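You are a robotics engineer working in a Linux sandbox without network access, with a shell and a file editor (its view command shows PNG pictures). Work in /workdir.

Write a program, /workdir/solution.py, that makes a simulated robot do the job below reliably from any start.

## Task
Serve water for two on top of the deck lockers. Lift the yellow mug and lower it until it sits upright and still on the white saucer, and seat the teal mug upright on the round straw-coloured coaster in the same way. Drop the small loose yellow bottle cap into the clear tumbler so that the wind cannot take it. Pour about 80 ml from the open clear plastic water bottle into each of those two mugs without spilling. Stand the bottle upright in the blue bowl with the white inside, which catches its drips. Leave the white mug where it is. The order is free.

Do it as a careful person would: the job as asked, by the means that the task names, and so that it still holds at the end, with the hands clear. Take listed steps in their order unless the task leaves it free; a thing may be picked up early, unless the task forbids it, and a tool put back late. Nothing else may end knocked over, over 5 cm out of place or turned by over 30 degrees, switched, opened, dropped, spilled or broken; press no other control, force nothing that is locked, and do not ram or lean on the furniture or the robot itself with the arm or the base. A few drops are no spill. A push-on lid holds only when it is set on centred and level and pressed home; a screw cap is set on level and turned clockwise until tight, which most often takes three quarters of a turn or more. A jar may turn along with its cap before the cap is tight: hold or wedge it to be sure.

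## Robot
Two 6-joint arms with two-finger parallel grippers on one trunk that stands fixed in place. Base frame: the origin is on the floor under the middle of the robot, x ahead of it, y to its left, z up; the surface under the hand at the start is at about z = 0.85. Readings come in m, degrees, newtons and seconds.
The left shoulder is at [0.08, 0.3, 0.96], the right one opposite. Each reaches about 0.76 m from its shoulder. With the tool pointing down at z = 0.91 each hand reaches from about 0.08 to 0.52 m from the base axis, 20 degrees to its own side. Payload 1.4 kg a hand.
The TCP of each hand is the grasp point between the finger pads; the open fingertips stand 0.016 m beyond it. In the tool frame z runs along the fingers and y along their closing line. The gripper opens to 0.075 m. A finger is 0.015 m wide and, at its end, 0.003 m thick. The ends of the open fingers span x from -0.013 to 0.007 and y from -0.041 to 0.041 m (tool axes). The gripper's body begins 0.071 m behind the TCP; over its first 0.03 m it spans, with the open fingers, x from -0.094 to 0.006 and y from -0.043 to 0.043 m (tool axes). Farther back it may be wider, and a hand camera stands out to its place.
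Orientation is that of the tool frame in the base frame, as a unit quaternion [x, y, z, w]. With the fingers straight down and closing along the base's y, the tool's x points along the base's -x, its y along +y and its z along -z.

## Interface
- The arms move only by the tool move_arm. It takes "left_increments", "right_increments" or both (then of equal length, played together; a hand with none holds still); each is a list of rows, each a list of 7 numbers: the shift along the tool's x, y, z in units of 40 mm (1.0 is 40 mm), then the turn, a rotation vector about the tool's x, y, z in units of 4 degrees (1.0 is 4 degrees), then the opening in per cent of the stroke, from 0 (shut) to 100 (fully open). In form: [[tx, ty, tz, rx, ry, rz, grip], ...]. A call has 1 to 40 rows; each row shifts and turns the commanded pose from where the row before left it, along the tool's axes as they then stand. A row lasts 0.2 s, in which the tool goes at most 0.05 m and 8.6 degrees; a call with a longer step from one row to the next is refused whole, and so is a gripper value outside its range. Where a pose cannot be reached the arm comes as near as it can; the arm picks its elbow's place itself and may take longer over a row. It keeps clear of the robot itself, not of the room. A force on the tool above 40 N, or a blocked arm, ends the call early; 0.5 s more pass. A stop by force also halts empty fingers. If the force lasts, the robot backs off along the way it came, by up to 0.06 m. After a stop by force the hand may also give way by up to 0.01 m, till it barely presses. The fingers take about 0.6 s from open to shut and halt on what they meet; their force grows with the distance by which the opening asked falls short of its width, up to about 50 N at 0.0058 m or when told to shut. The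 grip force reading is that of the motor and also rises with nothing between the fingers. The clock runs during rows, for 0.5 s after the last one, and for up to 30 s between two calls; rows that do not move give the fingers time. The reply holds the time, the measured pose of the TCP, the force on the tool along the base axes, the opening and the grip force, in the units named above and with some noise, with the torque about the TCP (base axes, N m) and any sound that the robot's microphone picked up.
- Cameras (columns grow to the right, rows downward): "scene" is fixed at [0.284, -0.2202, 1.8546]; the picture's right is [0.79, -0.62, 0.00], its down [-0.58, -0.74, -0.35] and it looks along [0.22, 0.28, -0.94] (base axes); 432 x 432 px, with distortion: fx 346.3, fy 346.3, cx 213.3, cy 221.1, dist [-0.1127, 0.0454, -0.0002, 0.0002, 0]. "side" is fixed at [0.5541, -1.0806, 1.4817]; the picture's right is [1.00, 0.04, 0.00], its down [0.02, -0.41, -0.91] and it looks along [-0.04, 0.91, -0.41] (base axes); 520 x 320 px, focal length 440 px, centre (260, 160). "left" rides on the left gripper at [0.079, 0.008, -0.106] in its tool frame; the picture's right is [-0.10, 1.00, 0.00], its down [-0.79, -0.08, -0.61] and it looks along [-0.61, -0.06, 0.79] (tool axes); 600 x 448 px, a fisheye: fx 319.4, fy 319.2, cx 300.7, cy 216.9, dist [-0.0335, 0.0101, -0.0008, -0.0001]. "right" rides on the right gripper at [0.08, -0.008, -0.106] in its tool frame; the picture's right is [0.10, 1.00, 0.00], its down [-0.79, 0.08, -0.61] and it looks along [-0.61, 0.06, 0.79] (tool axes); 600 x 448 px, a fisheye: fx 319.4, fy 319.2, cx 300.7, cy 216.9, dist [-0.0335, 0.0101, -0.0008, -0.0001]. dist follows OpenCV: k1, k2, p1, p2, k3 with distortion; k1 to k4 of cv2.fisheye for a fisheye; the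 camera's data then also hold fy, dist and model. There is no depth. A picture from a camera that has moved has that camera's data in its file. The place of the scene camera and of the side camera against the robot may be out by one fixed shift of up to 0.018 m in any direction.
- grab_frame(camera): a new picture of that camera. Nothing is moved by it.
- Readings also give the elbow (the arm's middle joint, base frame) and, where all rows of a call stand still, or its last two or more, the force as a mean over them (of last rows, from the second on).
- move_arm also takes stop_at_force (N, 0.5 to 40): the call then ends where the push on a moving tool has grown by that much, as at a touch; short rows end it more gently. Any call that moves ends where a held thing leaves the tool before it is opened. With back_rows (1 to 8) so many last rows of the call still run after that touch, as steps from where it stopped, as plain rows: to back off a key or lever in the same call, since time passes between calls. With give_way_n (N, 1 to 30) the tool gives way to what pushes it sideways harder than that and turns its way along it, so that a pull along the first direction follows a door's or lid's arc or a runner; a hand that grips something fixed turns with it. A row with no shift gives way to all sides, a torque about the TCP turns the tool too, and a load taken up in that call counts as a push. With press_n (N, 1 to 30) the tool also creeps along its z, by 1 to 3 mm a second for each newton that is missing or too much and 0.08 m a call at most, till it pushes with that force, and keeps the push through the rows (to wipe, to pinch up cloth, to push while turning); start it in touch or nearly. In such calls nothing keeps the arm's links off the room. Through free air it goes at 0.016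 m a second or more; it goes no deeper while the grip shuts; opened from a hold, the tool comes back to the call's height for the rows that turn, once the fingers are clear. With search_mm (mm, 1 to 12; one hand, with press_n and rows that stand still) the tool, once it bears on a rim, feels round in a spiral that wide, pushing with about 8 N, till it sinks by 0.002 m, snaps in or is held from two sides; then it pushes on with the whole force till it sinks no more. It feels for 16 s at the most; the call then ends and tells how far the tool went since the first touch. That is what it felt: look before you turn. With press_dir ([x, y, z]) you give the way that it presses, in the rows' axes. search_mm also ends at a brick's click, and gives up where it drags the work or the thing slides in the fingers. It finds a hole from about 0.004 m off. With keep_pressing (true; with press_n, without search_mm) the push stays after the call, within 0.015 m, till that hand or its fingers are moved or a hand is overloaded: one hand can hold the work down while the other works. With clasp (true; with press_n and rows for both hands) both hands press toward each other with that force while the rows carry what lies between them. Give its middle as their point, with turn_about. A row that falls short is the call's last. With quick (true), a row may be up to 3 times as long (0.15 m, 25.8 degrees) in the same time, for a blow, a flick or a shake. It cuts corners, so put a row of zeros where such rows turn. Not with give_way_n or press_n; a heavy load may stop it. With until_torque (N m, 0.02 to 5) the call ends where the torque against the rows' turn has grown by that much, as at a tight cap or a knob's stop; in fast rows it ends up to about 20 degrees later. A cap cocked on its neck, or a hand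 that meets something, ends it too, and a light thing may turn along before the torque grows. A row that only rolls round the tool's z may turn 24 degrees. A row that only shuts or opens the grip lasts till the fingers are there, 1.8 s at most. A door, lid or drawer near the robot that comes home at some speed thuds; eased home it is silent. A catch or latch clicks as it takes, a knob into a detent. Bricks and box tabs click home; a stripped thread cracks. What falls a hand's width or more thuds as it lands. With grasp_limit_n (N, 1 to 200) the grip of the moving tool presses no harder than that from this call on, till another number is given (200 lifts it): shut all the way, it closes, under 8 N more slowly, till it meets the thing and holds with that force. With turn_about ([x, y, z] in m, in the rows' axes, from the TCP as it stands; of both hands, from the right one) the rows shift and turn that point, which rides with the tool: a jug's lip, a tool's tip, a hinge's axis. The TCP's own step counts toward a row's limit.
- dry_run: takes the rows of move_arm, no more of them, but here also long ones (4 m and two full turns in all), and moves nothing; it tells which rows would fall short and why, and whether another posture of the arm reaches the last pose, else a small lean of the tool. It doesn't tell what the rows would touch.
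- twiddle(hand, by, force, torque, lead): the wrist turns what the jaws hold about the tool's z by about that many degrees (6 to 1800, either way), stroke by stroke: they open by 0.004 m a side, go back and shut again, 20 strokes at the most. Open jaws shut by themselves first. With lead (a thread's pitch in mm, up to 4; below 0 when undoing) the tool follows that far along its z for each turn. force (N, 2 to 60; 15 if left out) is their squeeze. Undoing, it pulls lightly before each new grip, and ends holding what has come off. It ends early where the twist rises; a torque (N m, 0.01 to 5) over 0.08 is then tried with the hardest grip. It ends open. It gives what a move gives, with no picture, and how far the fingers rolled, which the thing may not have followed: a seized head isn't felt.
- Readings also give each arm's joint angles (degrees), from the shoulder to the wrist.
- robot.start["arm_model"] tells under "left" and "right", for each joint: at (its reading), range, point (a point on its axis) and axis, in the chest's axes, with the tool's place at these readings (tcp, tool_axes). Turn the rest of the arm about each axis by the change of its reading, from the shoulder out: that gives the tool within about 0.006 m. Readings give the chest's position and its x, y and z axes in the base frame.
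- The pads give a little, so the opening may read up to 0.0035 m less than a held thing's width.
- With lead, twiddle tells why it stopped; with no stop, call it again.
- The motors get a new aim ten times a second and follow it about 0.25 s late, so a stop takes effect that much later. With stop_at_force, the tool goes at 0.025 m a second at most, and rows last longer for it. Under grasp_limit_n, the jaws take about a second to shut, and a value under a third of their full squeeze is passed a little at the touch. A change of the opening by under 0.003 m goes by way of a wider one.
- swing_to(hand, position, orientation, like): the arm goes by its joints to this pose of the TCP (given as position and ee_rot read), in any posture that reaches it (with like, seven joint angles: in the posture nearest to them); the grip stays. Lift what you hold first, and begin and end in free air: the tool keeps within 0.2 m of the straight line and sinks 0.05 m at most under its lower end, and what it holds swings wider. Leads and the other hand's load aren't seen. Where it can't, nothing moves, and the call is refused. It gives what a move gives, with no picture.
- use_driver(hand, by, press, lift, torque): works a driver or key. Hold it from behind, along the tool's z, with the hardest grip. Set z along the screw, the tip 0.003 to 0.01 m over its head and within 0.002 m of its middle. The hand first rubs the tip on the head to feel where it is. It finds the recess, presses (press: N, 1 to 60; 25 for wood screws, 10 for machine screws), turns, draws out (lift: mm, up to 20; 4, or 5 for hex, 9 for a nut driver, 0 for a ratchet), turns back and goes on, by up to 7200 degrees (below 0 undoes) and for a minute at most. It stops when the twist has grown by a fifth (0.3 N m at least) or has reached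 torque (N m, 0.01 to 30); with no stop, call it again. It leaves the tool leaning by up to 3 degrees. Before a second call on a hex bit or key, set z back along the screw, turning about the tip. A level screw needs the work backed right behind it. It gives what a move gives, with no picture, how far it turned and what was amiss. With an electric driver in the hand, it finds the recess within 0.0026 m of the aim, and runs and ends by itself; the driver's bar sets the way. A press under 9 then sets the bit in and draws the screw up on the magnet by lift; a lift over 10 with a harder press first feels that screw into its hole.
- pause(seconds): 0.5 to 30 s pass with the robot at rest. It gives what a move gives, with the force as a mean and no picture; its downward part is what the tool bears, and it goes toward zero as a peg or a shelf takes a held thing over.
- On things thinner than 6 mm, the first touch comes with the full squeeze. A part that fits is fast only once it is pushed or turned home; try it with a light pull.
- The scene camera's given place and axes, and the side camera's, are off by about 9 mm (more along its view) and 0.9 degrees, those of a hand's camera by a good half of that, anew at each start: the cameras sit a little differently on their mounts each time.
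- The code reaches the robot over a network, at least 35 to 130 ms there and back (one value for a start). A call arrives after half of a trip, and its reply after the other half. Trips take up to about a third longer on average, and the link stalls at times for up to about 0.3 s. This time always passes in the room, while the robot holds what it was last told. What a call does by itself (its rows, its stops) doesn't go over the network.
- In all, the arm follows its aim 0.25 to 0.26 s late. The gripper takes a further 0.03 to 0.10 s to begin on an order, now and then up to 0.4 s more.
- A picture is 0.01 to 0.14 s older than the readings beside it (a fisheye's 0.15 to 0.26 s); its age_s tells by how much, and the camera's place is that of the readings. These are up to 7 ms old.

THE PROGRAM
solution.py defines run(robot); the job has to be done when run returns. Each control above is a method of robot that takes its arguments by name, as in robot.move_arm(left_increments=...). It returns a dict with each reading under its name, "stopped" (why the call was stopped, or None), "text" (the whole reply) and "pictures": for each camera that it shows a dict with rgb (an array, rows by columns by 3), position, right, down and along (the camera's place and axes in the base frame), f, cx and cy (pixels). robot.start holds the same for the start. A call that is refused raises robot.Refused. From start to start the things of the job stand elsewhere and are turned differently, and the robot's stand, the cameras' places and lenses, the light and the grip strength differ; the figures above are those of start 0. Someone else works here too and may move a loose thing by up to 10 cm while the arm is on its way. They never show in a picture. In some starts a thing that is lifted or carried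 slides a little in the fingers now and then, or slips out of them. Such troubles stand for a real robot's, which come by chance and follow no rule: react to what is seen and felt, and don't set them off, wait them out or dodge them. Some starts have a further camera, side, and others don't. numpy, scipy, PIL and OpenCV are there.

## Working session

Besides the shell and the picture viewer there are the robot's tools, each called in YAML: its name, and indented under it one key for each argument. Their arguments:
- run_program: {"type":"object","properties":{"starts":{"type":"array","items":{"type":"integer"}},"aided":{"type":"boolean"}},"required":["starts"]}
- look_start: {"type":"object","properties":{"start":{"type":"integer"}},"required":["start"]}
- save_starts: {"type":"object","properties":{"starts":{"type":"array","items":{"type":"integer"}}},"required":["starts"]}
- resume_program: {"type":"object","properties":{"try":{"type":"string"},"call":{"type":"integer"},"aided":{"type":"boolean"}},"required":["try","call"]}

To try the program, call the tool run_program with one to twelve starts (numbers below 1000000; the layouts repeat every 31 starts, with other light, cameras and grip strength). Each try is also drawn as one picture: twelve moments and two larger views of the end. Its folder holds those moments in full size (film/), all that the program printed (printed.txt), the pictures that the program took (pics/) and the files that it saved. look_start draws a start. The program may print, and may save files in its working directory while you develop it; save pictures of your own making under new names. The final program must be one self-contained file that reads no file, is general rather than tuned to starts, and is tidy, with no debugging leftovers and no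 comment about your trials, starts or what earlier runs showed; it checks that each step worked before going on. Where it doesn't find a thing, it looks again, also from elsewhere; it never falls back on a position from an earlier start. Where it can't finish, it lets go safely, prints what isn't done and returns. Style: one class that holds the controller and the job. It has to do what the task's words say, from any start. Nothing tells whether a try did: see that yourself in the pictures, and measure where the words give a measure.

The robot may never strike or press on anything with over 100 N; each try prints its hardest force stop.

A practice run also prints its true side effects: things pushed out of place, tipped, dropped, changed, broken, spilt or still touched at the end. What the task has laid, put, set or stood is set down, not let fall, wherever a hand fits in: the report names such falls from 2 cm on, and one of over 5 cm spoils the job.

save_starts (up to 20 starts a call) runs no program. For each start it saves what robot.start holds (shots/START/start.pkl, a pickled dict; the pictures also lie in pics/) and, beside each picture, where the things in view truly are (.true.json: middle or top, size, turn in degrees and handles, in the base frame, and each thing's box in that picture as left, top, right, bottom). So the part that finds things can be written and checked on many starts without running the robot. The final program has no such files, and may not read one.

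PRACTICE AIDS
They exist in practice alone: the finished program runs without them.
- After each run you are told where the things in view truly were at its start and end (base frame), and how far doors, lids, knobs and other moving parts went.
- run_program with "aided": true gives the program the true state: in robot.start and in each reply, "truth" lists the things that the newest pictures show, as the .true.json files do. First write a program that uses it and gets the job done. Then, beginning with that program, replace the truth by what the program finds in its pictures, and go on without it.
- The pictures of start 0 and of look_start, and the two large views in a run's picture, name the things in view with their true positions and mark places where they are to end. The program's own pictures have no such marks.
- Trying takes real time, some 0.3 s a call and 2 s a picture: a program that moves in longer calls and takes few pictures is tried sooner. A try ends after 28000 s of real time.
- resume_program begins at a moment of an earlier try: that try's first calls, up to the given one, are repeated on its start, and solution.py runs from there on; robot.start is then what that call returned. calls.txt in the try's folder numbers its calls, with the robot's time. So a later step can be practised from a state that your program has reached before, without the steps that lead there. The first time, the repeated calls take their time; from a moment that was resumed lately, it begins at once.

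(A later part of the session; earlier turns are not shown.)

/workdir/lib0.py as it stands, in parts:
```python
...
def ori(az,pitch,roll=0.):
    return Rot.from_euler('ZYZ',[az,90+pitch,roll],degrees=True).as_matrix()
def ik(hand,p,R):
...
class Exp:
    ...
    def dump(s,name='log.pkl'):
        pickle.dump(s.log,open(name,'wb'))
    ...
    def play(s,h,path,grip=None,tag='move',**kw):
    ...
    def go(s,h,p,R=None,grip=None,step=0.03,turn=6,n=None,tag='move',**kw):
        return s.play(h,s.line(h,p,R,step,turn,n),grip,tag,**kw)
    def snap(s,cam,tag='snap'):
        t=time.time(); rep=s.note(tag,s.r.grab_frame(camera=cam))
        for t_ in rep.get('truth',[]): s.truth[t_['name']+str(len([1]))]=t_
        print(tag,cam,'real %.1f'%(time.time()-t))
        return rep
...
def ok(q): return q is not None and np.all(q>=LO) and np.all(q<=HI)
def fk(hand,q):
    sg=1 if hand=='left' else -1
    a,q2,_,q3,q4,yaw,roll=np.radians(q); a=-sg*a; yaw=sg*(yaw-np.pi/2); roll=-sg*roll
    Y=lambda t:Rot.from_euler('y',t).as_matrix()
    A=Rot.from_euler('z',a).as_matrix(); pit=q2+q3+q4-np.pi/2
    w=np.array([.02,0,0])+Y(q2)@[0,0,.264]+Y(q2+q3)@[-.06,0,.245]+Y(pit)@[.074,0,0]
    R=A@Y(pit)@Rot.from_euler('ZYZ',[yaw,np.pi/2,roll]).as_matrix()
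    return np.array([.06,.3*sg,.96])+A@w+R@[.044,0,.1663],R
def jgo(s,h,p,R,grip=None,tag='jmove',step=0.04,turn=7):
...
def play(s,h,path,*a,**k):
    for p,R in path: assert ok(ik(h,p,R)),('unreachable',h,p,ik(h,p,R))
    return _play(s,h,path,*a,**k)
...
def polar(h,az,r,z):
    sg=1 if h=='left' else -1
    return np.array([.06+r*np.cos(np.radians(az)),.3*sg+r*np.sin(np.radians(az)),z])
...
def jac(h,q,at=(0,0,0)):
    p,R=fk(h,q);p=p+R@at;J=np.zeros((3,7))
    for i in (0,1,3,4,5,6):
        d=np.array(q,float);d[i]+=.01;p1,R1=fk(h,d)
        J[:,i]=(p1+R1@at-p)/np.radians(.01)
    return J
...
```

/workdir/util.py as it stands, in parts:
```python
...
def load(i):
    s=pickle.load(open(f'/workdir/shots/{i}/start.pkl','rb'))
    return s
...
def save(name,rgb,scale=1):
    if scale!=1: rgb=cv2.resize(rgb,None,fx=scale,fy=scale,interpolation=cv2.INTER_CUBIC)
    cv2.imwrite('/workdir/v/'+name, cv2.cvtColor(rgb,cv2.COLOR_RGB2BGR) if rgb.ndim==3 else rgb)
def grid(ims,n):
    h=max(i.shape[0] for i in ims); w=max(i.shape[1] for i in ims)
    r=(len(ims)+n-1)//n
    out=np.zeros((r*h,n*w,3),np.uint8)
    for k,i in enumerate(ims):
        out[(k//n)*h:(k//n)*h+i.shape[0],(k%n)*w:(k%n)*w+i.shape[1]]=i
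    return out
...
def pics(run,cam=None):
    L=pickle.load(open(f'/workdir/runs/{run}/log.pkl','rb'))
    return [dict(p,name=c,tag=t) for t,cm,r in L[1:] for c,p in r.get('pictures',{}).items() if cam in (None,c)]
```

View /workdir/v/a.png

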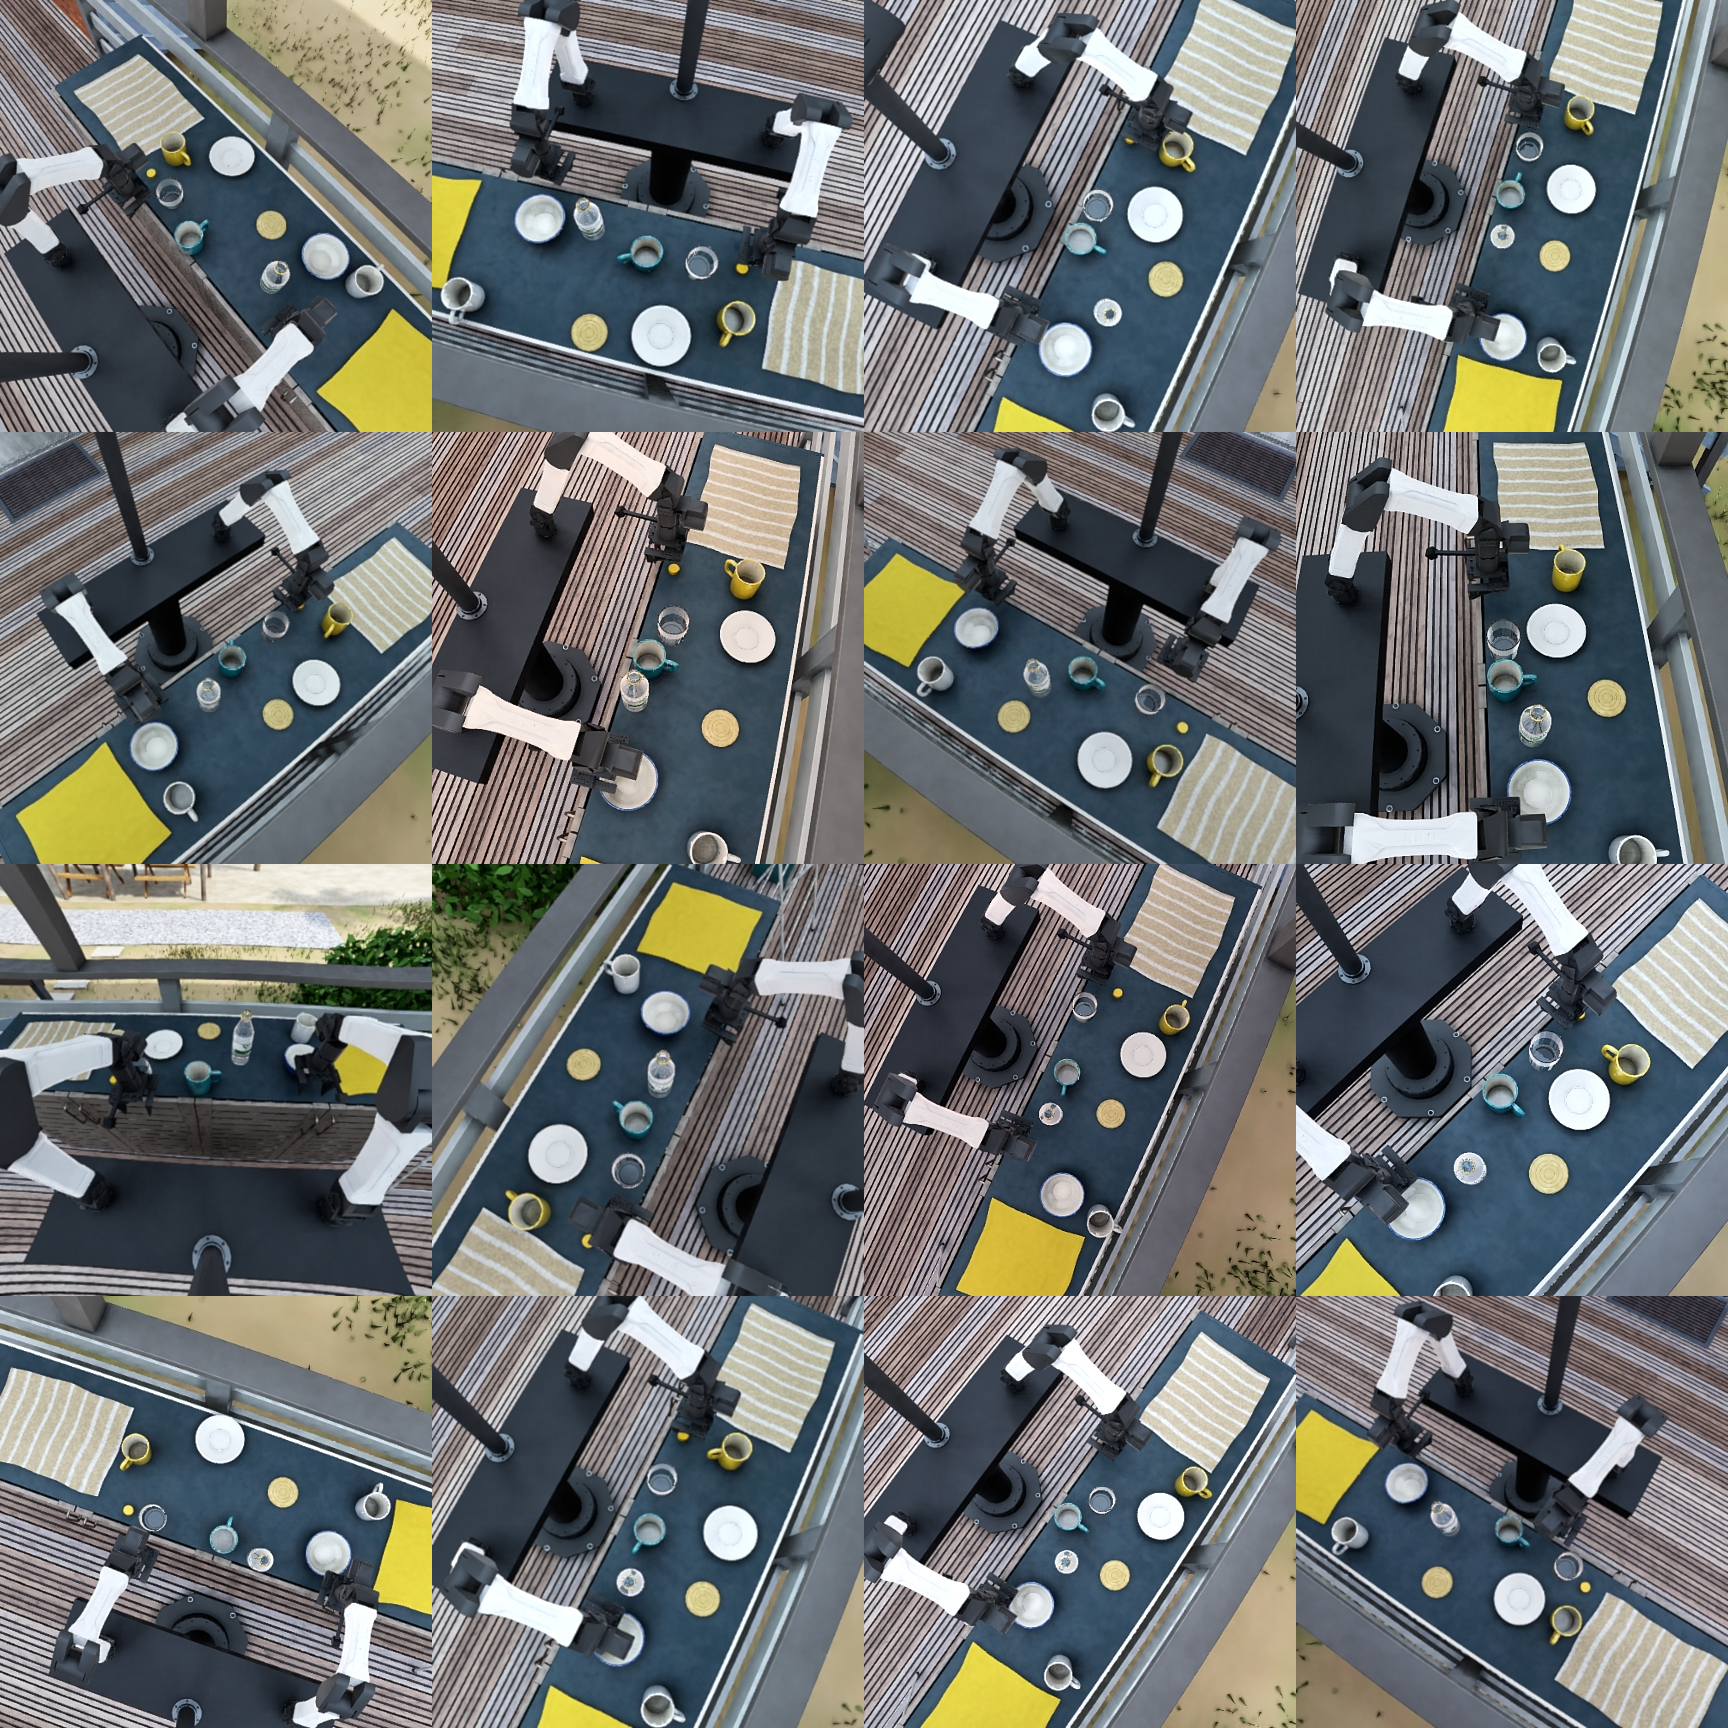

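View /workdir/runs/006_start0/film.png

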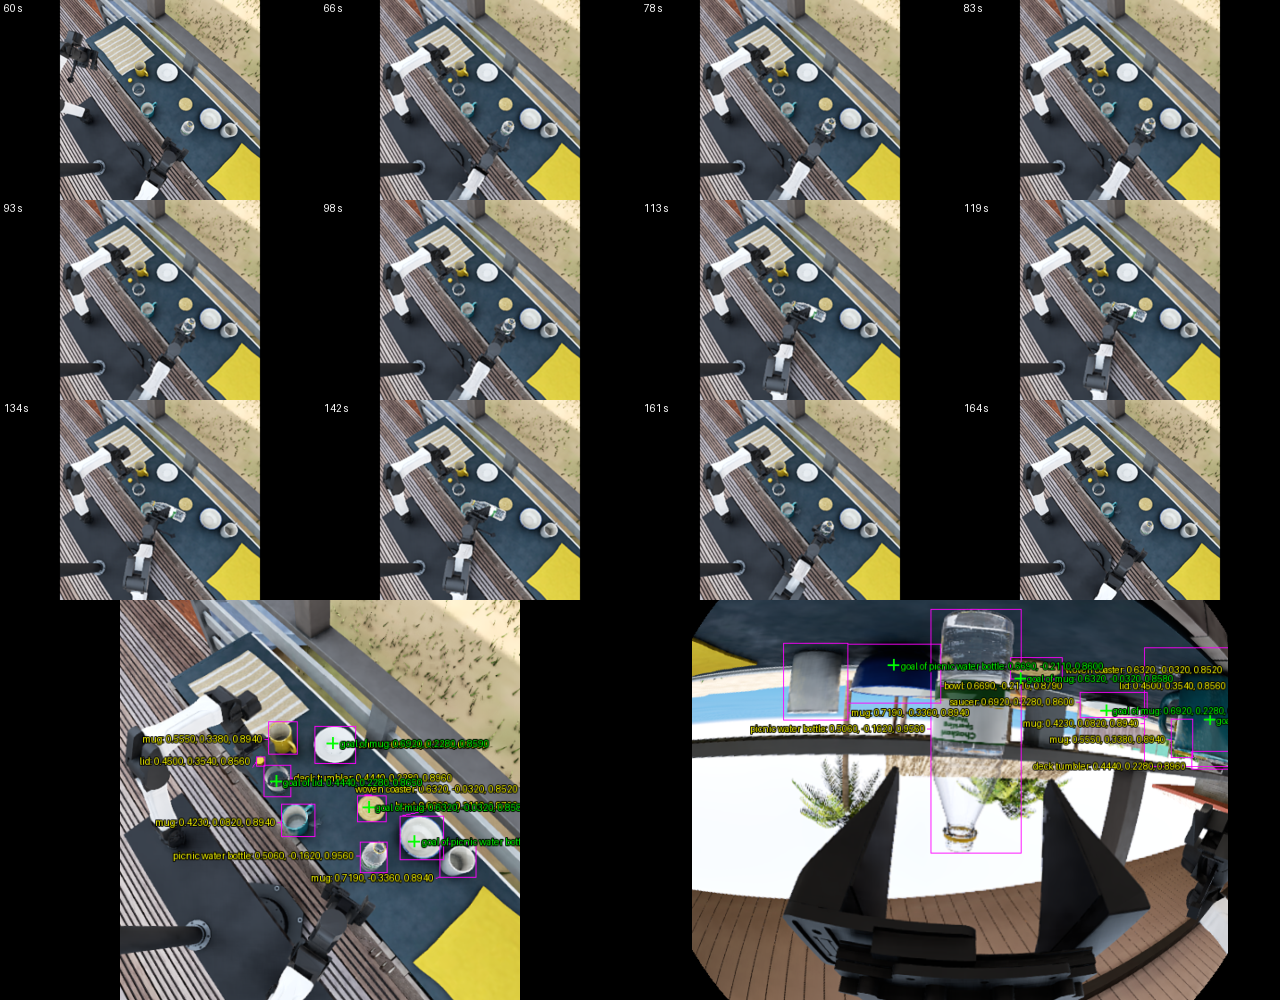

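```bash
cd /workdir && cat > t4.py <<'E'
from lib0 import *
from util import *
from scipy.optimize import least_squares
np.set_printoptions(precision=1,suppress=True,linewidth=200)
C=pickle.load(open('v/cams0.pkl','rb'))
L=pickle.load(open('runs/004_start0/log.pkl','rb'))
raw=[p for t,cm,r in L[1:] for c,p in r.get('pictures',{}).items()]
for h in ('left','right'):
    D=[(c,r) for c,r in zip(C,raw) if c[0]==h and c[4][:3].max()<.004]
    c,r=D[0]; R=Rot.from_quat(c[7]).as_matrix(); mp=R.T@(r['position']-np.array(c[6])); mR=R.T@np.array([r['right'],r['down'],r['along']]).T
    print(h,len(D),mp*1000)
    def res(x,mode,pr=True):
        out=[]
        for c,r in D:
            q=np.array(c[1]); dq=np.insert(x[:6],2,0)
            if mode>0:
                tau=jac(h,q,np.array([-.04,0,-.09]))[2]   # lever of the hand's weight
                dq=dq+tau*np.array([0,x[12],0,x[13],x[14],x[15],x[15]])*10
                if mode>1: dq=dq+np.tanh(tau/.01)*np.array([0,0,0,0,x[16],x[17],x[18]])
            p,R=fk(h,q+dq)
            cp=p+R@(mp+x[6:9]/1000); cR=R@Rot.from_rotvec(np.radians(x[9:12])).as_matrix()@mR
            out.append(np.r_[(c[2]-cp)*1000,np.degrees(Rot.from_matrix(c[3].T@cR.T).as_rotvec())*4])
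        if not pr: return np.array(out)
        return np.r_[np.ravel(out),x[:6]/3,x[6:9]/4,x[9:12]/.5,x[12:]/3]
    for mode in (0,1,2):
        s=least_squares(res,np.zeros(19),args=(mode,),loss='soft_l1')
        r=res(s.x,mode,False); r[:,3:]/=4
        print(mode,s.x[:6],s.x[6:9],s.x[9:12],s.x[12:],'rms',np.sqrt((r**2).mean(0)))
        if mode in(0,2):
            for (c,_),x in zip(D,r): print('   ',np.array(c[1]),x,c[4][:3]*1000)
E
python t4.py; python -c "
from util import *
P=pics('006_start0','left')
print([p['tag'] for p in P])
save('a.png',grid([P[i]['rgb'] for i in (0,1,6,-1)],2),1.5)"
```

```text
left 12 [  80.     8.3 -106.8]
0 [-0.3 -2.2  6.9 -6.8 -0.8  2.5] [  4.2   3.  -21.6] [ 0.1  0.1 -0.1] [0. 0. 0. 0. 0. 0. 0.] rms [5.5 3.9 6.6 0.5 1.2 0.3]
    [-29.8  -7.2   0.   83.7  83.8  90.2   0.1] [ 0.5  6.2  5.8 -0.1 -0.1 -0.2] [0.8 1.  0.9]
    [ 9.9  3.4  0.  72.6 84.1 89.5 -0.5] [-1.7  3.   2.7  0.  -0.3  0.6] [0.4 0.4 0.4]
    [35.2 12.   0.  58.4 84.3 89.8 -0.2] [-2.9  0.1  0.8  0.1 -0.1 -0.1] [0.4 0.4 0.5]
    [20.3 36.1  0.  27.5 74.7 90.2  0.2] [-4.  -1.9 -0.5  0.1 -0.  -0.1] [1.3 1.  0.7]
    [  7.1  18.1   0.   59.2  73.1  93.  -93.9] [-0.2  1.  -2.9 -1.1 -0.   0.6] [0.7 0.5 0.6]
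    [ 36.   35.2   0.   31.8  82.9  92.8 -94.6] [-11.7  -5.3  -5.1   1.   -1.    0.4] [0.8 0.6 0.5]
    [24.1 35.5  0.  31.6 82.9 87.3 94.5] [-13.9   3.4 -15.2  -0.   -1.8  -0.3] [0.6 0.6 0.6]
    [14.9 41.2  0.  33.8 57.2 86.6 96.4] [ 0.4  0.3  1.7 -0.1  0.1 -0.1] [1.4 1.1 0.9]
    [ 5.2 54.5  0.  22.5 71.  89.7  0.4] [-2.   4.7 -6.2 -0.7 -0.4 -0.6] [0.4 0.3 0.3]
    [ 9.7 31.5  0.  59.8 79.1 89.8  0.1] [ -1.1   1.5 -11.3   0.7   3.6   0.2] [0.2 0.2 0.2]
    [30.  31.1  0.  58.9 79.9 89.9  0. ] [-0.8 -2.6 -4.4  0.5 -0.7  0.3] [0.2 0.3 0.3]
    [-29.9  -6.9   0.   82.6  84.2  90.4   0.4] [ 0.8  7.8  5.7 -0.1 -0.6 -0.2] [0.8 1.  1. ]
1 [-0.2 -3.   8.2 -7.  -0.7  2.6] [  3.4   3.4 -23.6] [ 0.2  0.1 -0.1] [-0.2  0.3  0.5 -0.1  0.   0.   0. ] rms [5.7 3.9 6.2 0.5 1.2 0.3]
2 [-0.2 -3.   9.2 -2.2 -0.8  2.6] [  3.2   3.5 -20.9] [ 0.1 -0.1 -0.1] [-0.2  0.9  0.4 -0.   4.   0.6 -1.3] rms [5.6 3.8 6.  0.5 1.2 0.3]
    [-29.8  -7.2   0.   83.7  83.8  90.2   0.1] [ 1.2  6.4  4.8 -0.1  0.  -0.2] [0.8 1.  0.9]
    [ 9.9  3.4  0.  72.6 84.1 89.5 -0.5] [-1.5  2.9  1.9  0.1 -0.3  0.5] [0.4 0.4 0.4]
    [35.2 12.   0.  58.4 84.3 89.8 -0.2] [-3.1  0.1  0.3  0.1 -0.2 -0.2] [0.4 0.4 0.5]
    [20.3 36.1  0.  27.5 74.7 90.2  0.2] [-5.5 -1.3 -0.   0.1 -0.  -0.2] [1.3 1.  0.7]
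    [  7.1  18.1   0.   59.2  73.1  93.  -93.9] [ 0.   2.1 -3.5 -1.  -0.1  0.3] [0.7 0.5 0.6]
    [ 36.   35.2   0.   31.8  82.9  92.8 -94.6] [-11.4  -4.   -3.6   0.9  -1.3   0.1] [0.8 0.6 0.5]
    [24.1 35.5  0.  31.6 82.9 87.3 94.5] [-13.6   3.  -13.4  -0.2  -2.1  -0.1] [0.6 0.6 0.6]
    [14.9 41.2  0.  33.8 57.2 86.6 96.4] [ 0.1  0.3  2.9 -0.2  0.2  0.2] [1.4 1.1 0.9]
    [ 5.2 54.5  0.  22.5 71.  89.7  0.4] [-3.5  4.9 -4.5 -0.7 -0.6 -0.6] [0.4 0.3 0.3]
    [ 9.7 31.5  0.  59.8 79.1 89.8  0.1] [ -1.2   1.6 -11.2   0.7   3.1   0.1] [0.2 0.2 0.2]
    [30.  31.1  0.  58.9 79.9 89.9  0. ] [-0.9 -2.5 -4.3  0.3 -1.1  0.3] [0.2 0.3 0.3]
    [-29.9  -6.9   0.   82.6  84.2  90.4   0.4] [ 1.5  7.9  4.8 -0.2 -0.4 -0.3] [0.8 1.  1. ]
right 11 [  79.    -7.1 -106. ]
0 [ 1.  -2.2  2.5 -1.6  1.3  1.6] [ 3.2 -8.8  9.1] [ 0.1 -0.3  0.2] [0. 0. 0. 0. 0. 0. 0.] rms [2.4 5.9 2.6 1.2 0.7 0.6]
    [-29.6  -6.7   0.   83.2  84.1  90.4   0.3] [-3.4 -7.7 -3.5  1.5 -1.4 -0.1] [1.3 3.9 3.5]
    [ 9.9  3.4  0.  72.4 84.2 89.7 -0.3] [ 0.2  0.3  2.8  0.5 -0.3 -0.3] [0.6 0.5 0.6]
    [34.8 12.3  0.  57.9 84.5 89.6 -0.3] [-1.1  3.5  1.  -0.3 -0.1 -0.3] [0.5 0.5 0.5]
    [20.2 37.   0.  27.  75.5 90.3  0.2] [-3.   0.1 -4.3 -0.1 -0.1  0.1] [0.7 0.5 0.4]
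    [  7.2  18.4   0.   59.   73.2  93.1 -93.7] [ 1.1 -1.6  0.1  0.4  0.1 -0.3] [1.2 0.6 1.2]
    [ 35.9  34.4   0.   33.4  81.8  92.8 -94.7] [-2.4  1.  -3.3 -0.3 -0.4 -0.3] [0.7 0.5 0.6]
    [24.3 35.2  0.  33.  82.1 87.4 94.6] [ 1.5 -1.1 -0.5 -0.1 -0.1  0.4] [1.3 1.1 1.1]
    [14.9 41.   0.  34.3 56.4 86.5 96.2] [-1.3 13.2  0.2 -3.3  0.2  0.6] [1.9 2.5 1. ]
    [-29.7  -6.9   0.   82.4  84.1  90.1   0.6] [-2.8 -7.6 -2.7  1.5 -1.6 -0.1] [1.3 3.8 3. ]
    [ 16.9 -21.9   0.  142.2  -0.1  90.    0.1] [ 0.5 -0.9  4.3 -0.2  0.2  0. ] [0.6 0.4 0.3]
    [ 16.9 -10.4   0.  152.7 -42.3  90.    0.3] [-4.7  8.8  0.9 -0.9 -0.7 -1.6] [0.6 0.4 0.2]
1 [ 0.9 -3.3  6.6 -3.5  1.2  1.6] [ 3.7 -8.4  7.9] [-0.  -0.1  0.2] [-0.2  1.2 -1.9 -2.9  0.   0.   0. ] rms [1.9 6.2 1.9 1.2 0.6 0.6]
2 [ 0.9 -3.1  6.1 -1.7  1.2  1.5] [ 3.8 -8.1  7.9] [ 0.  -0.2  0.2] [-0.2  1.2 -1.8 -0.2  1.7 -0.2 -2. ] rms [2.1 6.2 1.9 1.1 0.6 0.6]
    [-29.6  -6.7   0.   83.2  84.1  90.4   0.3] [-3.6 -8.3 -2.8  1.6 -0.8 -0.1] [1.3 3.9 3.5]
    [ 9.9  3.4  0.  72.4 84.2 89.7 -0.3] [ 0.2 -0.2  3.4  0.3  0.1 -0.3] [0.6 0.5 0.6]
    [34.8 12.3  0.  57.9 84.5 89.6 -0.3] [-0.7  3.3  1.4 -0.5 -0.  -0.4] [0.5 0.5 0.5]
    [20.2 37.   0.  27.  75.5 90.3  0.2] [-1.7  0.3 -3.4  0.  -0.6  0. ] [0.7 0.5 0.4]
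    [  7.2  18.4   0.   59.   73.2  93.1 -93.7] [ 2.4 -0.5  0.1  0.1  0.3  0. ] [1.2 0.6 1.2]
    [ 35.9  34.4   0.   33.4  81.8  92.8 -94.7] [-2.4  2.3 -1.5 -0.4 -0.6 -0. ] [0.7 0.5 0.6]
    [24.3 35.2  0.  33.  82.1 87.4 94.6] [ 1.1 -1.2  0.4  0.  -0.1  0. ] [1.3 1.1 1.1]
    [14.9 41.   0.  34.3 56.4 86.5 96.2] [-0.3 13.7  0.9 -2.8  0.1  0.2] [1.9 2.5 1. ]
    [-29.7  -6.9   0.   82.4  84.1  90.1   0.6] [-2.9 -8.3 -2.1  1.6 -1.1 -0.1] [1.3 3.8 3. ]
    [ 16.9 -21.9   0.  142.2  -0.1  90.    0.1] [ 1.1 -1.2  0.4 -0.3  0.3 -0.1] [0.6 0.4 0.3]
    [ 16.9 -10.4   0.  152.7 -42.3  90.    0.3] [-2.9  9.   0.3 -0.7 -1.3 -1.7] [0.6 0.4 0.2]
['t68', 't75', 'pour', 'pour', 'pour', 'pour', 'pour', 'pour', 'pour', 'end']
```

View /workdir/v/a.png

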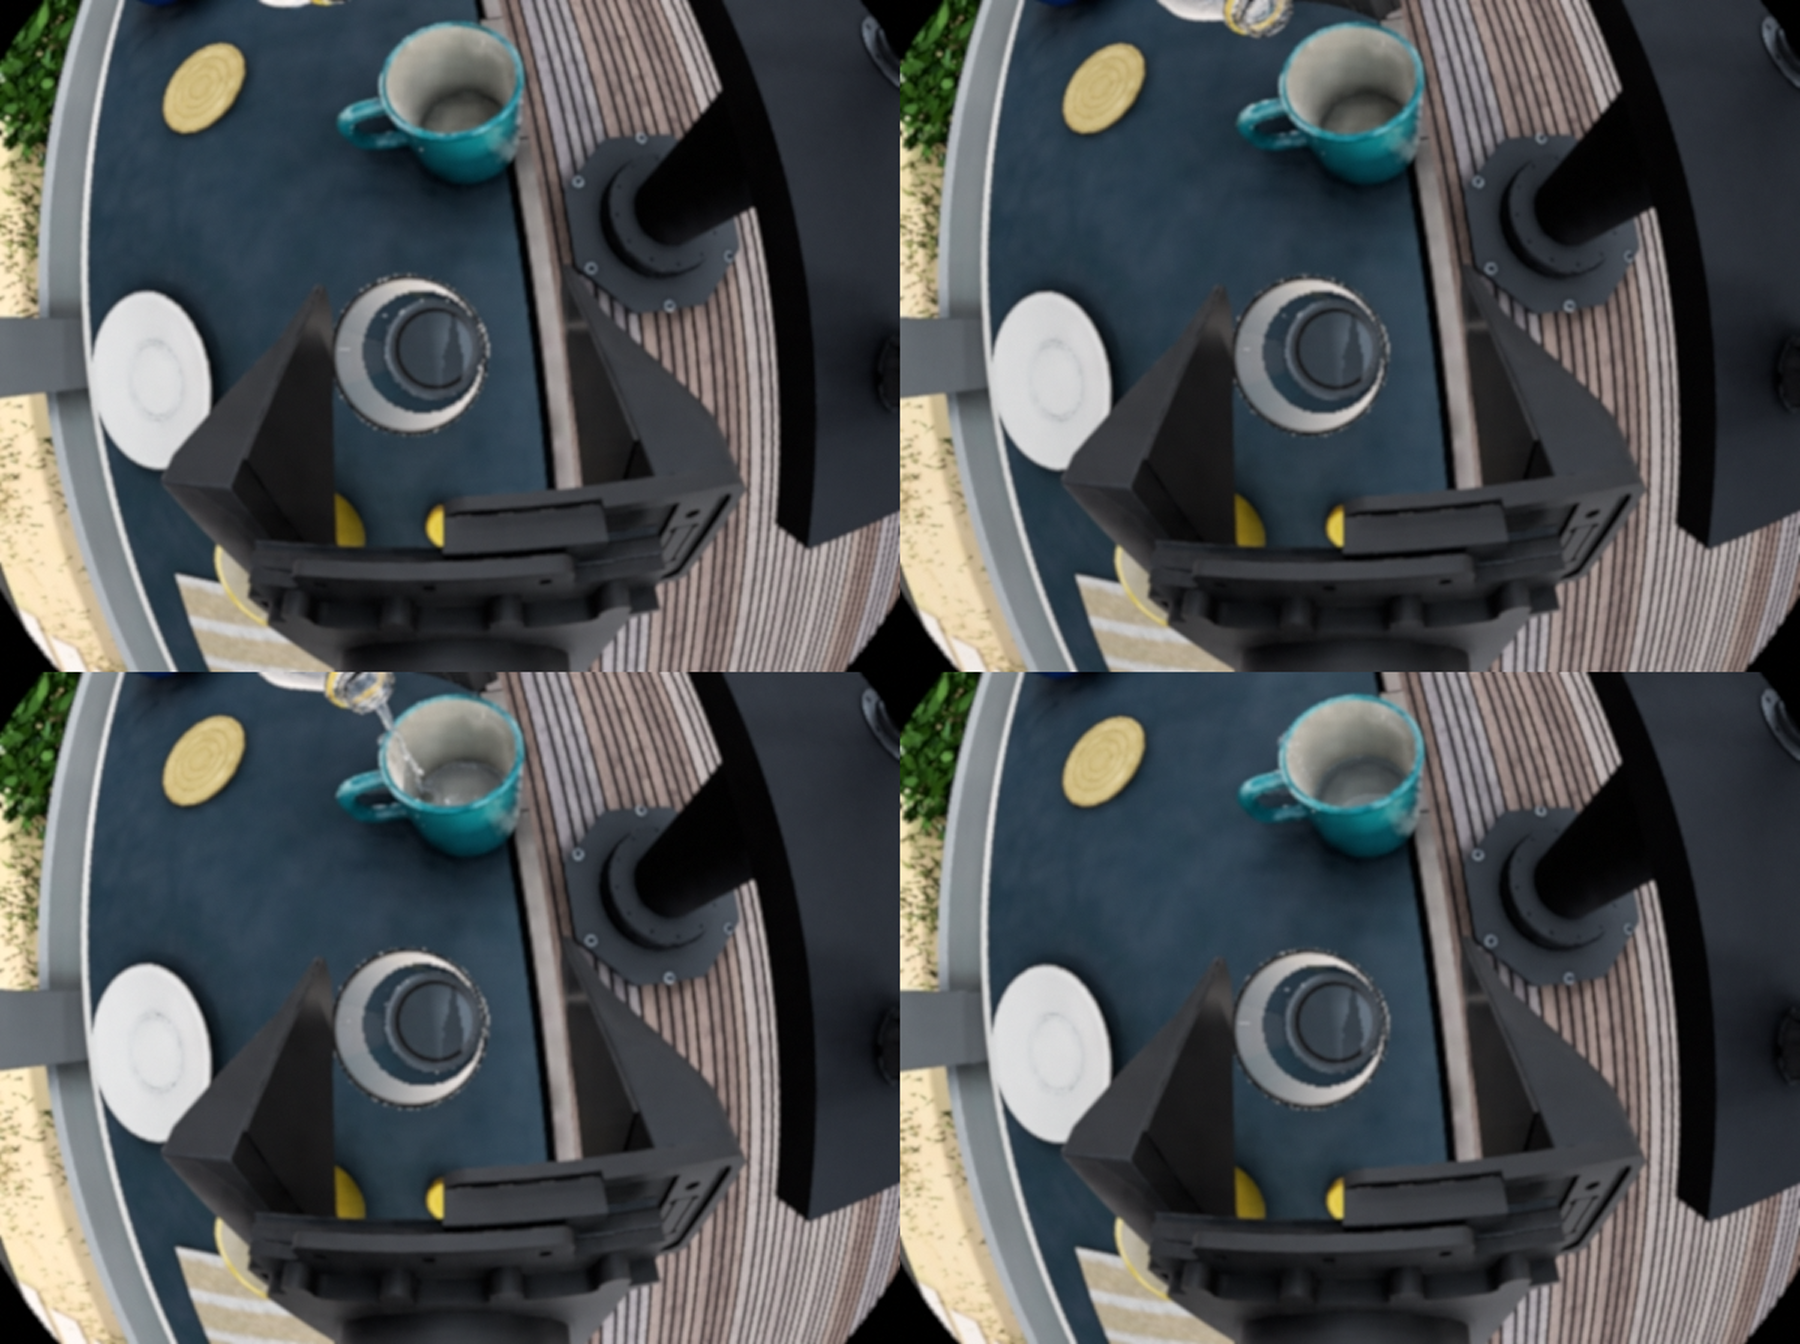

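```bash
cd /workdir && head -20 runs/004_start0/calls.txt && cat > t4.py <<'E'
from lib0 import *
from util import *
from scipy.optimize import least_squares
np.set_printoptions(precision=1,suppress=True,linewidth=200)
C=pickle.load(open('v/cams0.pkl','rb'))
L=pickle.load(open('runs/004_start0/log.pkl','rb'))
raw=[p for t,cm,r in L[1:] for c,p in r.get('pictures',{}).items()]
print([(r.get('t'),r.get('taken'),[p['age_s'] for p in r.get('pictures',{}).values()]) for t,cm,r in L[:14]])
for h in ('left','right'):
    D=[(c,r) for c,r in zip(C,raw) if c[0]==h and c[4][:3].max()<.002]
    for c,r in D:
        p,R=fk(h,np.array(c[1]));R2=Rot.from_quat(c[7]).as_matrix()
        print(np.array(c[1]),'fk-read',(p-c[6])*1000,'mount',R2.T@(r['position']-np.array(c[6]))*1000,'d',c[5][:3]*1000,np.degrees(c[5][3:]),'tool',R2.T@c[5][:3]*1000)
    c,r=D[0]; R=Rot.from_quat(c[7]).as_matrix(); mp=R.T@(r['position']-np.array(c[6])); mR=R.T@np.array([r['right'],r['down'],r['along']]).T
    def res(x,mode,pr=True):
        out=[]
        for c,r in D:
            q=np.array(c[1]); dq=np.insert(x[:6],2,0)
            p,R=fk(h,q+dq)
            if mode==1: p=fk(h,q)[0]
            cp=p+R@(mp+x[6:9]/1000)+x[12:15]/1000; cR=R@Rot.from_rotvec(np.radians(x[9:12])).as_matrix()@mR
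            out.append(np.r_[(c[2]-cp)*1000,np.degrees(Rot.from_matrix(c[3].T@cR.T).as_rotvec())*4])
        if not pr: return np.array(out)
        return np.r_[np.ravel(out),x[:6]/3,x[6:9]/4,x[9:12]/.5,x[12:]/15]
    for mode in (0,1):
        s=least_squares(res,np.zeros(15),args=(mode,),loss='soft_l1')
        r=res(s.x,mode,False); r[:,3:]/=4
        print(mode,s.x[:6],s.x[6:9],s.x[9:12],s.x[12:],'rms',np.sqrt((r**2).mean(0)))
        for (c,_),x in zip(D,r): print('   ',np.array(c[1]),x,c[4][:3]*1000)
E
python t4.py
```

```text
1 1.2 s move_arm
2 3.0 s move_arm
3 3.0 s grab_frame
4 4.6 s move_arm
5 6.5 s move_arm
6 6.5 s grab_frame
7 6.6 s grab_frame
8 6.6 s grab_frame
9 8.4 s move_arm
10 8.4 s grab_frame
11 9.8 s move_arm
12 9.8 s grab_frame
13 11.4 s move_arm
14 11.5 s grab_frame
15 11.5 s grab_frame
16 11.6 s grab_frame
17 14.8 s move_arm
18 14.8 s grab_frame
19 16.8 s move_arm
20 16.8 s grab_frame
[(0.0, None, [0.073, 0.175, 0.194, 0.083]), (1.2, None, []), (3.0, None, []), (None, '', [0.197]), (4.6, None, []), (6.5, None, []), (None, '', [0.162]), (None, '', [0.087]), (None, '', [0.07]), (8.4, None, []), (None, '', [0.208]), (9.8, None, []), (None, '', [0.188]), (11.4, None, [])]
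[-29.8  -7.2   0.   83.7  83.8  90.2   0.1] fk-read [ 0.1 -0.2  0.3] mount [  80.     8.3 -106.8] d [-3.   3.2  5.7] [-0.7 -2.8  2.2] tool [-1.   4.3 -5.7]
[ 9.9  3.4  0.  72.6 84.1 89.5 -0.5] fk-read [-0.3 -0.3 -0.2] mount [  80.1    7.6 -106.9] d [-5.6  5.7  4.4] [-2.1 -1.9  2.8] tool [ 4.7  4.6 -6.4]
[35.2 12.   0.  58.4 84.3 89.8 -0.2] fk-read [ 0.  -0.2  0.1] mount [  79.9    7.1 -107.1] d [-5.9  3.5  4. ] [-2.7 -0.6  1.9] tool [ 4.5 -0.6 -6.5]
[20.3 36.1  0.  27.5 74.7 90.2  0.2] fk-read [ 0.1 -0.1  0. ] mount [  79.3    7.3 -107.6] d [-9.4  1.3  4.2] [-2.8 -0.8  1.3] tool [ 4.1 -2.  -9.3]
[  7.1  18.1   0.   59.2  73.1  93.  -93.9] fk-read [ 0.  -0.3  0.1] mount [  79.5    7.6 -107.1] d [-2.4  3.6  5.5] [-3.1 -1.7  2.7] tool [ 3.6  0.  -6. ]
[ 36.   35.2   0.   31.8  82.9  92.8 -94.6] fk-read [-0.4 -0.4 -0.3] mount [  79.     7.6 -107.2] d [-6.4 -0.6  4.2] [-1.6 -1.4  2.4] tool [-4.1 -1.7 -6.3]
[24.1 35.5  0.  31.6 82.9 87.3 94.5] fk-read [-0.  -0.2  0.4] mount [  80.1    8.  -107.2] d [-13.2   0.4  -0.8] [-2.8 -2.9  1.7] tool [ 4.4 11.3 -5.2]
[14.9 41.2  0.  33.8 57.2 86.6 96.4] fk-read [-0.1 -0.3 -0. ] mount [  79.3    8.1 -106.7] d [-10.5  -0.5  10.4] [-3.  -1.4  1.2] tool [  4.1  -0.5 -14.1]
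[ 5.2 54.5  0.  22.5 71.  89.7  0.4] fk-read [ 0.1 -0.4 -0. ] mount [  80.1    7.6 -107.4] d [-6.3  4.6  2.1] [-3.1 -2.2  1.3] tool [ 4.6  4.  -5.3]
[ 9.7 31.5  0.  59.8 79.1 89.8  0.1] fk-read [-0.1  0.1  0.2] mount [  80.9    7.1 -106.5] d [-10.5   5.4 -11.8] [-0.9  1.7  2.9] tool [13.   3.6  9.8]
[30.  31.1  0.  58.9 79.9 89.9  0. ] fk-read [-0.3 -0.  -0.1] mount [  80.1    7.1 -107. ] d [-2.9  2.3  0.5] [-1.6 -1.6  2.9] tool [ 3.5  0.5 -1.2]
[-29.9  -6.9   0.   82.6  84.2  90.4   0.4] fk-read [ 0.2 -0.1 -0.2] mount [  80.1    8.2 -106.7] d [-1.7  4.8  6.4] [-0.7 -3.3  2.1] tool [-3.1  5.  -5.6]
0 [ 0.3  0.8 -4.   0.9 -0.2  3. ] [0.9 3.4 1.8] [ 0.4  0.3 -0.2] [-10.6   6.6  -7.4] rms [2.  2.3 3.7 0.6 1.2 0.3]
    [-29.8  -7.2   0.   83.7  83.8  90.2   0.1] [ 1.3 -4.3  0.7 -0.2 -0.1 -0.1] [0.8 1.  0.9]
    [ 9.9  3.4  0.  72.6 84.1 89.5 -0.5] [-1.   0.5  0.3 -0.  -0.2  0.6] [0.4 0.4 0.4]
    [35.2 12.   0.  58.4 84.3 89.8 -0.2] [ 1.8  0.9  0.9  0.1 -0.  -0.1] [0.4 0.4 0.5]
    [20.3 36.1  0.  27.5 74.7 90.2  0.2] [ 0.  -2.   2.5  0.2  0.  -0.1] [1.3 1.  0.7]
    [  7.1  18.1   0.   59.2  73.1  93.  -93.9] [ 0.2  1.7 -3.9 -1.4  0.1  0.4] [0.7 0.5 0.6]
    [ 36.   35.2   0.   31.8  82.9  92.8 -94.6] [-0.5 -4.3  0.6  0.8 -0.7  0.2] [0.8 0.6 0.5]
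    [24.1 35.5  0.  31.6 82.9 87.3 94.5] [-5.3  0.2 -7.6  0.1 -1.3 -0.3] [0.6 0.6 0.6]
    [14.9 41.2  0.  33.8 57.2 86.6 96.4] [ 0.2  0.1  2.7  0.1  0.5 -0.1] [1.4 1.1 0.9]
    [ 5.2 54.5  0.  22.5 71.  89.7  0.4] [-0.3  3.6 -1.4 -0.7 -0.3 -0.5] [0.4 0.3 0.3]
    [ 9.7 31.5  0.  59.8 79.1 89.8  0.1] [-3.1  0.6 -8.4  0.6  3.8  0.3] [0.2 0.2 0.2]
    [30.  31.1  0.  58.9 79.9 89.9  0. ] [ 0.4  0.1 -1.6  0.4 -0.5  0.4] [0.2 0.3 0.3]
    [-29.9  -6.9   0.   82.6  84.2  90.4   0.4] [ 1.9 -2.7  0.9 -0.2 -0.5 -0.2] [0.8 1.  1. ]
1 [ 0.5 -0.8 -0.8 -0.8  0.1  3.1] [-1.8  3.3  1. ] [ 0.5  0.3 -0.1] [-8.2  1.2  4.8] rms [3.1 2.3 4.5 0.6 1.2 0.3]
    [-29.8  -7.2   0.   83.7  83.8  90.2   0.1] [ 4.7 -0.2  1.5 -0.3 -0.1 -0.1] [0.8 1.  0.9]
    [ 9.9  3.4  0.  72.6 84.1 89.5 -0.5] [ 0.1  0.9  0.4 -0.1 -0.2  0.7] [0.4 0.4 0.4]
    [35.2 12.   0.  58.4 84.3 89.8 -0.2] [-0.8  0.7  0.4  0.1  0.  -0.1] [0.4 0.4 0.5]
    [20.3 36.1  0.  27.5 74.7 90.2  0.2] [-3.8 -2.   1.7  0.2  0.  -0.1] [1.3 1.  0.7]
    [  7.1  18.1   0.   59.2  73.1  93.  -93.9] [ 2.1  6.4 -1.8 -1.7 -0.   0.3] [0.7 0.5 0.6]
    [ 36.   35.2   0.   31.8  82.9  92.8 -94.6] [-1.8 -0.2  0.5  0.5 -0.7  0. ] [0.8 0.6 0.5]
    [24.1 35.5  0.  31.6 82.9 87.3 94.5] [-6.1 -1.4 -4.5  0.1 -1.  -0.4] [0.6 0.6 0.6]
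    [14.9 41.2  0.  33.8 57.2 86.6 96.4] [-0.7 -1.5  9.5  0.1  0.8 -0.2] [1.4 1.1 0.9]
    [ 5.2 54.5  0.  22.5 71.  89.7  0.4] [-0.5  2.9 -2.4 -0.7 -0.3 -0.5] [0.4 0.3 0.3]
    [ 9.7 31.5  0.  59.8 79.1 89.8  0.1] [  0.8  -0.2 -10.    0.5   3.8   0.3] [0.2 0.2 0.2]
    [30.  31.1  0.  58.9 79.9 89.9  0. ] [ 1.5 -2.3 -3.2  0.3 -0.5  0.4] [0.2 0.3 0.3]
    [-29.9  -6.9   0.   82.6  84.2  90.4   0.4] [ 5.2  1.3  1.6 -0.3 -0.6 -0.2] [0.8 1.  1. ]
[ 9.9  3.4  0.  72.4 84.2 89.7 -0.3] fk-read [0.1 0.2 0.2] mount [  78.3   -7.7 -106. ] d [-1.9 -6.  -4.9] [ 0.2 -2.2 -1.4] tool [ 4.5 -5.6  3.6]
[34.8 12.3  0.  57.9 84.5 89.6 -0.3] fk-read [-0.2  0.1 -0.1] mount [  78.4   -8.3 -105.5] d [-0.8 -2.8 -5.8] [ 0.3 -1.7 -1.4] tool [ 4.5 -1.9  4.3]
[20.2 37.   0.  27.  75.5 90.3  0.2] fk-read [-0.1 -0.3  0.3] mount [  78.8   -8.  -105.7] d [-1.7 -2.1 -4.1] [ 0.6 -1.7 -1.1] tool [ 4.4 -1.4  1.6]
[  7.2  18.4   0.   59.   73.2  93.1 -93.7] fk-read [ 0.3  0.5 -0.2] mount [  79.7   -8.8 -105.5] d [6.6 2.  2.5] [ 0.7 -1.4 -1.1] tool [-0.7 -7.2  1.1]
[ 35.9  34.4   0.   33.4  81.8  92.8 -94.7] fk-read [-0.3  0.3 -0.1] mount [  78.5   -8.6 -105.6] d [3.1 6.3 1.3] [ 0.8 -1.5 -1.4] tool [-2.9 -6.2  1.9]
[24.3 35.2  0.  33.  82.1 87.4 94.6] fk-read [ 0.1  0.3 -0.1] mount [  79.1   -6.6 -105.7] d [-6.6  4.6 -5.1] [-0.2 -1.4 -0.8] tool [ 6.3 -6.7  2.7]
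[ 16.9 -21.9   0.  142.2  -0.1  90.    0.1] fk-read [0.4 0.1 0.4] mount [  79.    -8.3 -105.2] d [ 1.5 -5.4 -3.1] [ 1.1 -1.3 -1. ] tool [ 2.7 -5.6  1.5]
[ 16.9 -10.4   0.  152.7 -42.3  90.    0.3] fk-read [-0.2  0.1 -0.4] mount [  79.5   -8.1 -105.3] d [-5.1  2.3  0.1] [ 0.9 -1.9 -2.3] tool [ 0.7  3.7 -4.1]
0 [ 0.4 -0.   0.4 -1.8  1.1  1.1] [ 4.  -6.5  2.5] [ 0.1 -0.3  0.1] [-7.2  0.6 -2.6] rms [1.8 3.2 0.6 0.4 0.3 0.5]
    [ 9.9  3.4  0.  72.4 84.2 89.7 -0.3] [-0.6 -0.9 -0.1  0.5 -0.3 -0.2] [0.6 0.5 0.6]
    [34.8 12.3  0.  57.9 84.5 89.6 -0.3] [-0.6 -0.2 -0.2 -0.3 -0.  -0.3] [0.5 0.5 0.5]
    [20.2 37.   0.  27.  75.5 90.3  0.2] [-0.6  0.3 -0.6  0.1  0.   0.2] [0.7 0.5 0.4]
    [  7.2  18.4   0.   59.   73.2  93.1 -93.7] [ 3.   0.2  0.5  0.5  0.2 -0.2] [1.2 0.6 1.2]
    [ 35.9  34.4   0.   33.4  81.8  92.8 -94.7] [-0.3  1.1 -0.3 -0.2 -0.2 -0.2] [0.7 0.5 0.6]
    [24.3 35.2  0.  33.  82.1 87.4 94.6] [ 0.9 -0.7  1.4 -0.2  0.   0.4] [1.3 1.1 1.1]
    [ 16.9 -21.9   0.  142.2  -0.1  90.    0.1] [ 3.8 -1.5 -0.4  0.1  0.3  0.2] [0.6 0.4 0.3]
    [ 16.9 -10.4   0.  152.7 -42.3  90.    0.3] [-1.3  8.9  0.2 -0.5 -0.6 -1.3] [0.6 0.4 0.2]
1 [-0.4 -0.5 -0.5 -0.5  0.7  0.5] [ 3.8 -6.2  5.7] [ 0.  -0.4  0.1] [-3.4  2.4  1.8] rms [2.9 2.9 1.1 0.3 0.3 0.5]
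    [ 9.9  3.4  0.  72.4 84.2 89.7 -0.3] [ 0.8 -2.4 -1.8  0.3 -0.3 -0.1] [0.6 0.5 0.6]
    [34.8 12.3  0.  57.9 84.5 89.6 -0.3] [-0.2  0.5 -1.4 -0.5 -0.1 -0.1] [0.5 0.5 0.5]
    [20.2 37.   0.  27.  75.5 90.3  0.2] [-1.1  0.4 -0.8  0.1  0.1  0.3] [0.7 0.5 0.4]
    [  7.2  18.4   0.   59.   73.2  93.1 -93.7] [ 2.7 -1.   1.3  0.4  0.1 -0.1] [1.2 0.6 1.2]
    [ 35.9  34.4   0.   33.4  81.8  92.8 -94.7] [-1.4  1.9  0.7 -0.2 -0.3 -0.1] [0.7 0.5 0.6]
    [24.3 35.2  0.  33.  82.1 87.4 94.6] [ 0.9 -0.1  1.  -0.2  0.1  0.6] [1.3 1.1 1.1]
    [ 16.9 -21.9   0.  142.2  -0.1  90.    0.1] [ 0.5 -3.7 -0.3  0.3  0.5  0.4] [0.6 0.4 0.3]
    [ 16.9 -10.4   0.  152.7 -42.3  90.    0.3] [-7.3  6.5  0.6 -0.  -0.4 -1. ] [0.6 0.4 0.2]
```

```bash
cd /workdir && cat > e5.py <<'E'
def still(e,h,n=2): e.play(h,[e.cmd[h]]*n,tag='still')
def view(e,h,az,r,z,pitch,roll,yaw=0,tag='view'):
    while not ok(ik(h,polar(h,az,r,z),ori(az+yaw,pitch,roll))): pitch-=2
    e.jgo(h,polar(h,az,r,z),ori(az+yaw,pitch,roll),step=.048,turn=8.3); still(e,h,1); e.snap(h,tag)
def run(robot):
    e=Exp(robot)
    try:
        for h,sg in (('left',1),('right',-1)):
            e.go(h,[0.28,0.3*sg,0.97],ori(0,90))
            view(e,h,20*sg,0.38,1.12,-3,0,-20*sg,tag='sky')
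            view(e,h,55*sg,0.3,1.1,60,0,tag='park')
        for c in ('scene','side'): e.snap(c,'park')
        for h,sg in (('left',1),('right',-1)):
            view(e,h,-10*sg,0.3,1.12,68,0)
            view(e,h,0*sg,0.45,1.16,52,-90*sg)
            view(e,h,-25*sg,0.48,1.15,50,-80*sg,-10*sg)
            e.snap('scene')
            view(e,h,-30*sg,0.4,1.13,55,0)
            view(e,h,55*sg,0.3,1.1,60,0,tag='park')
        if abs(robot.start['right_position'][0]-.397)<.002 and abs(robot.start['left_position'][0]-.3045)<.002:
            e.jgo('left',[.40,.16,1.17],ori(-75,-5))
            for az,pitch,roll in ((10,0,0),(10,0,90),(10,0,-90),(80,0,0)):
                e.jgo('right',[.53,-.12,1.25] if az<50 else [.44,-.03,1.25],ori(az,pitch,roll)); still(e,'right'); e.snap('left','hand')
                e.go('right',e.cmd['right'][0],grip=5,n=5); e.snap('left','hand'); e.go('right',e.cmd['right'][0],grip=100,n=5)
    finally:
        e.dump()
E
cat lib0.py e5.py > solution.py; python - <<'E'
from lib0 import *
print(ik('left',[.40,.16,1.17],ori(-75,-5)))
for az,pitch,roll in ((10,0,0),(10,0,90),(10,0,-90),(80,0,0)): print(ik('right',[.53,-.12,1.25] if az<50 else [.44,-.03,1.25],ori(az,pitch,roll)))
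print(ik('left',polar('left',20,.38,1.12),ori(0,-3)))
E
```

```text
[ -4.5808  -7.8002   0.     124.0261 -52.0422  11.5448  25.3601]
[ 26.2663   1.1217   0.      86.5153   2.363  106.2663  -0.    ]
[ 18.9539  -2.8231   0.     100.5943  -7.7713  98.9539  90.    ]
[ 33.0742   2.4862   0.      95.3014  -7.7877 113.0742 -90.    ]
[16.8324  6.7529  0.     80.4625  2.7846 26.8324  0.    ]
[-34.5561 -25.1672   0.     139.991  -28.4649  55.498    2.0643]
```

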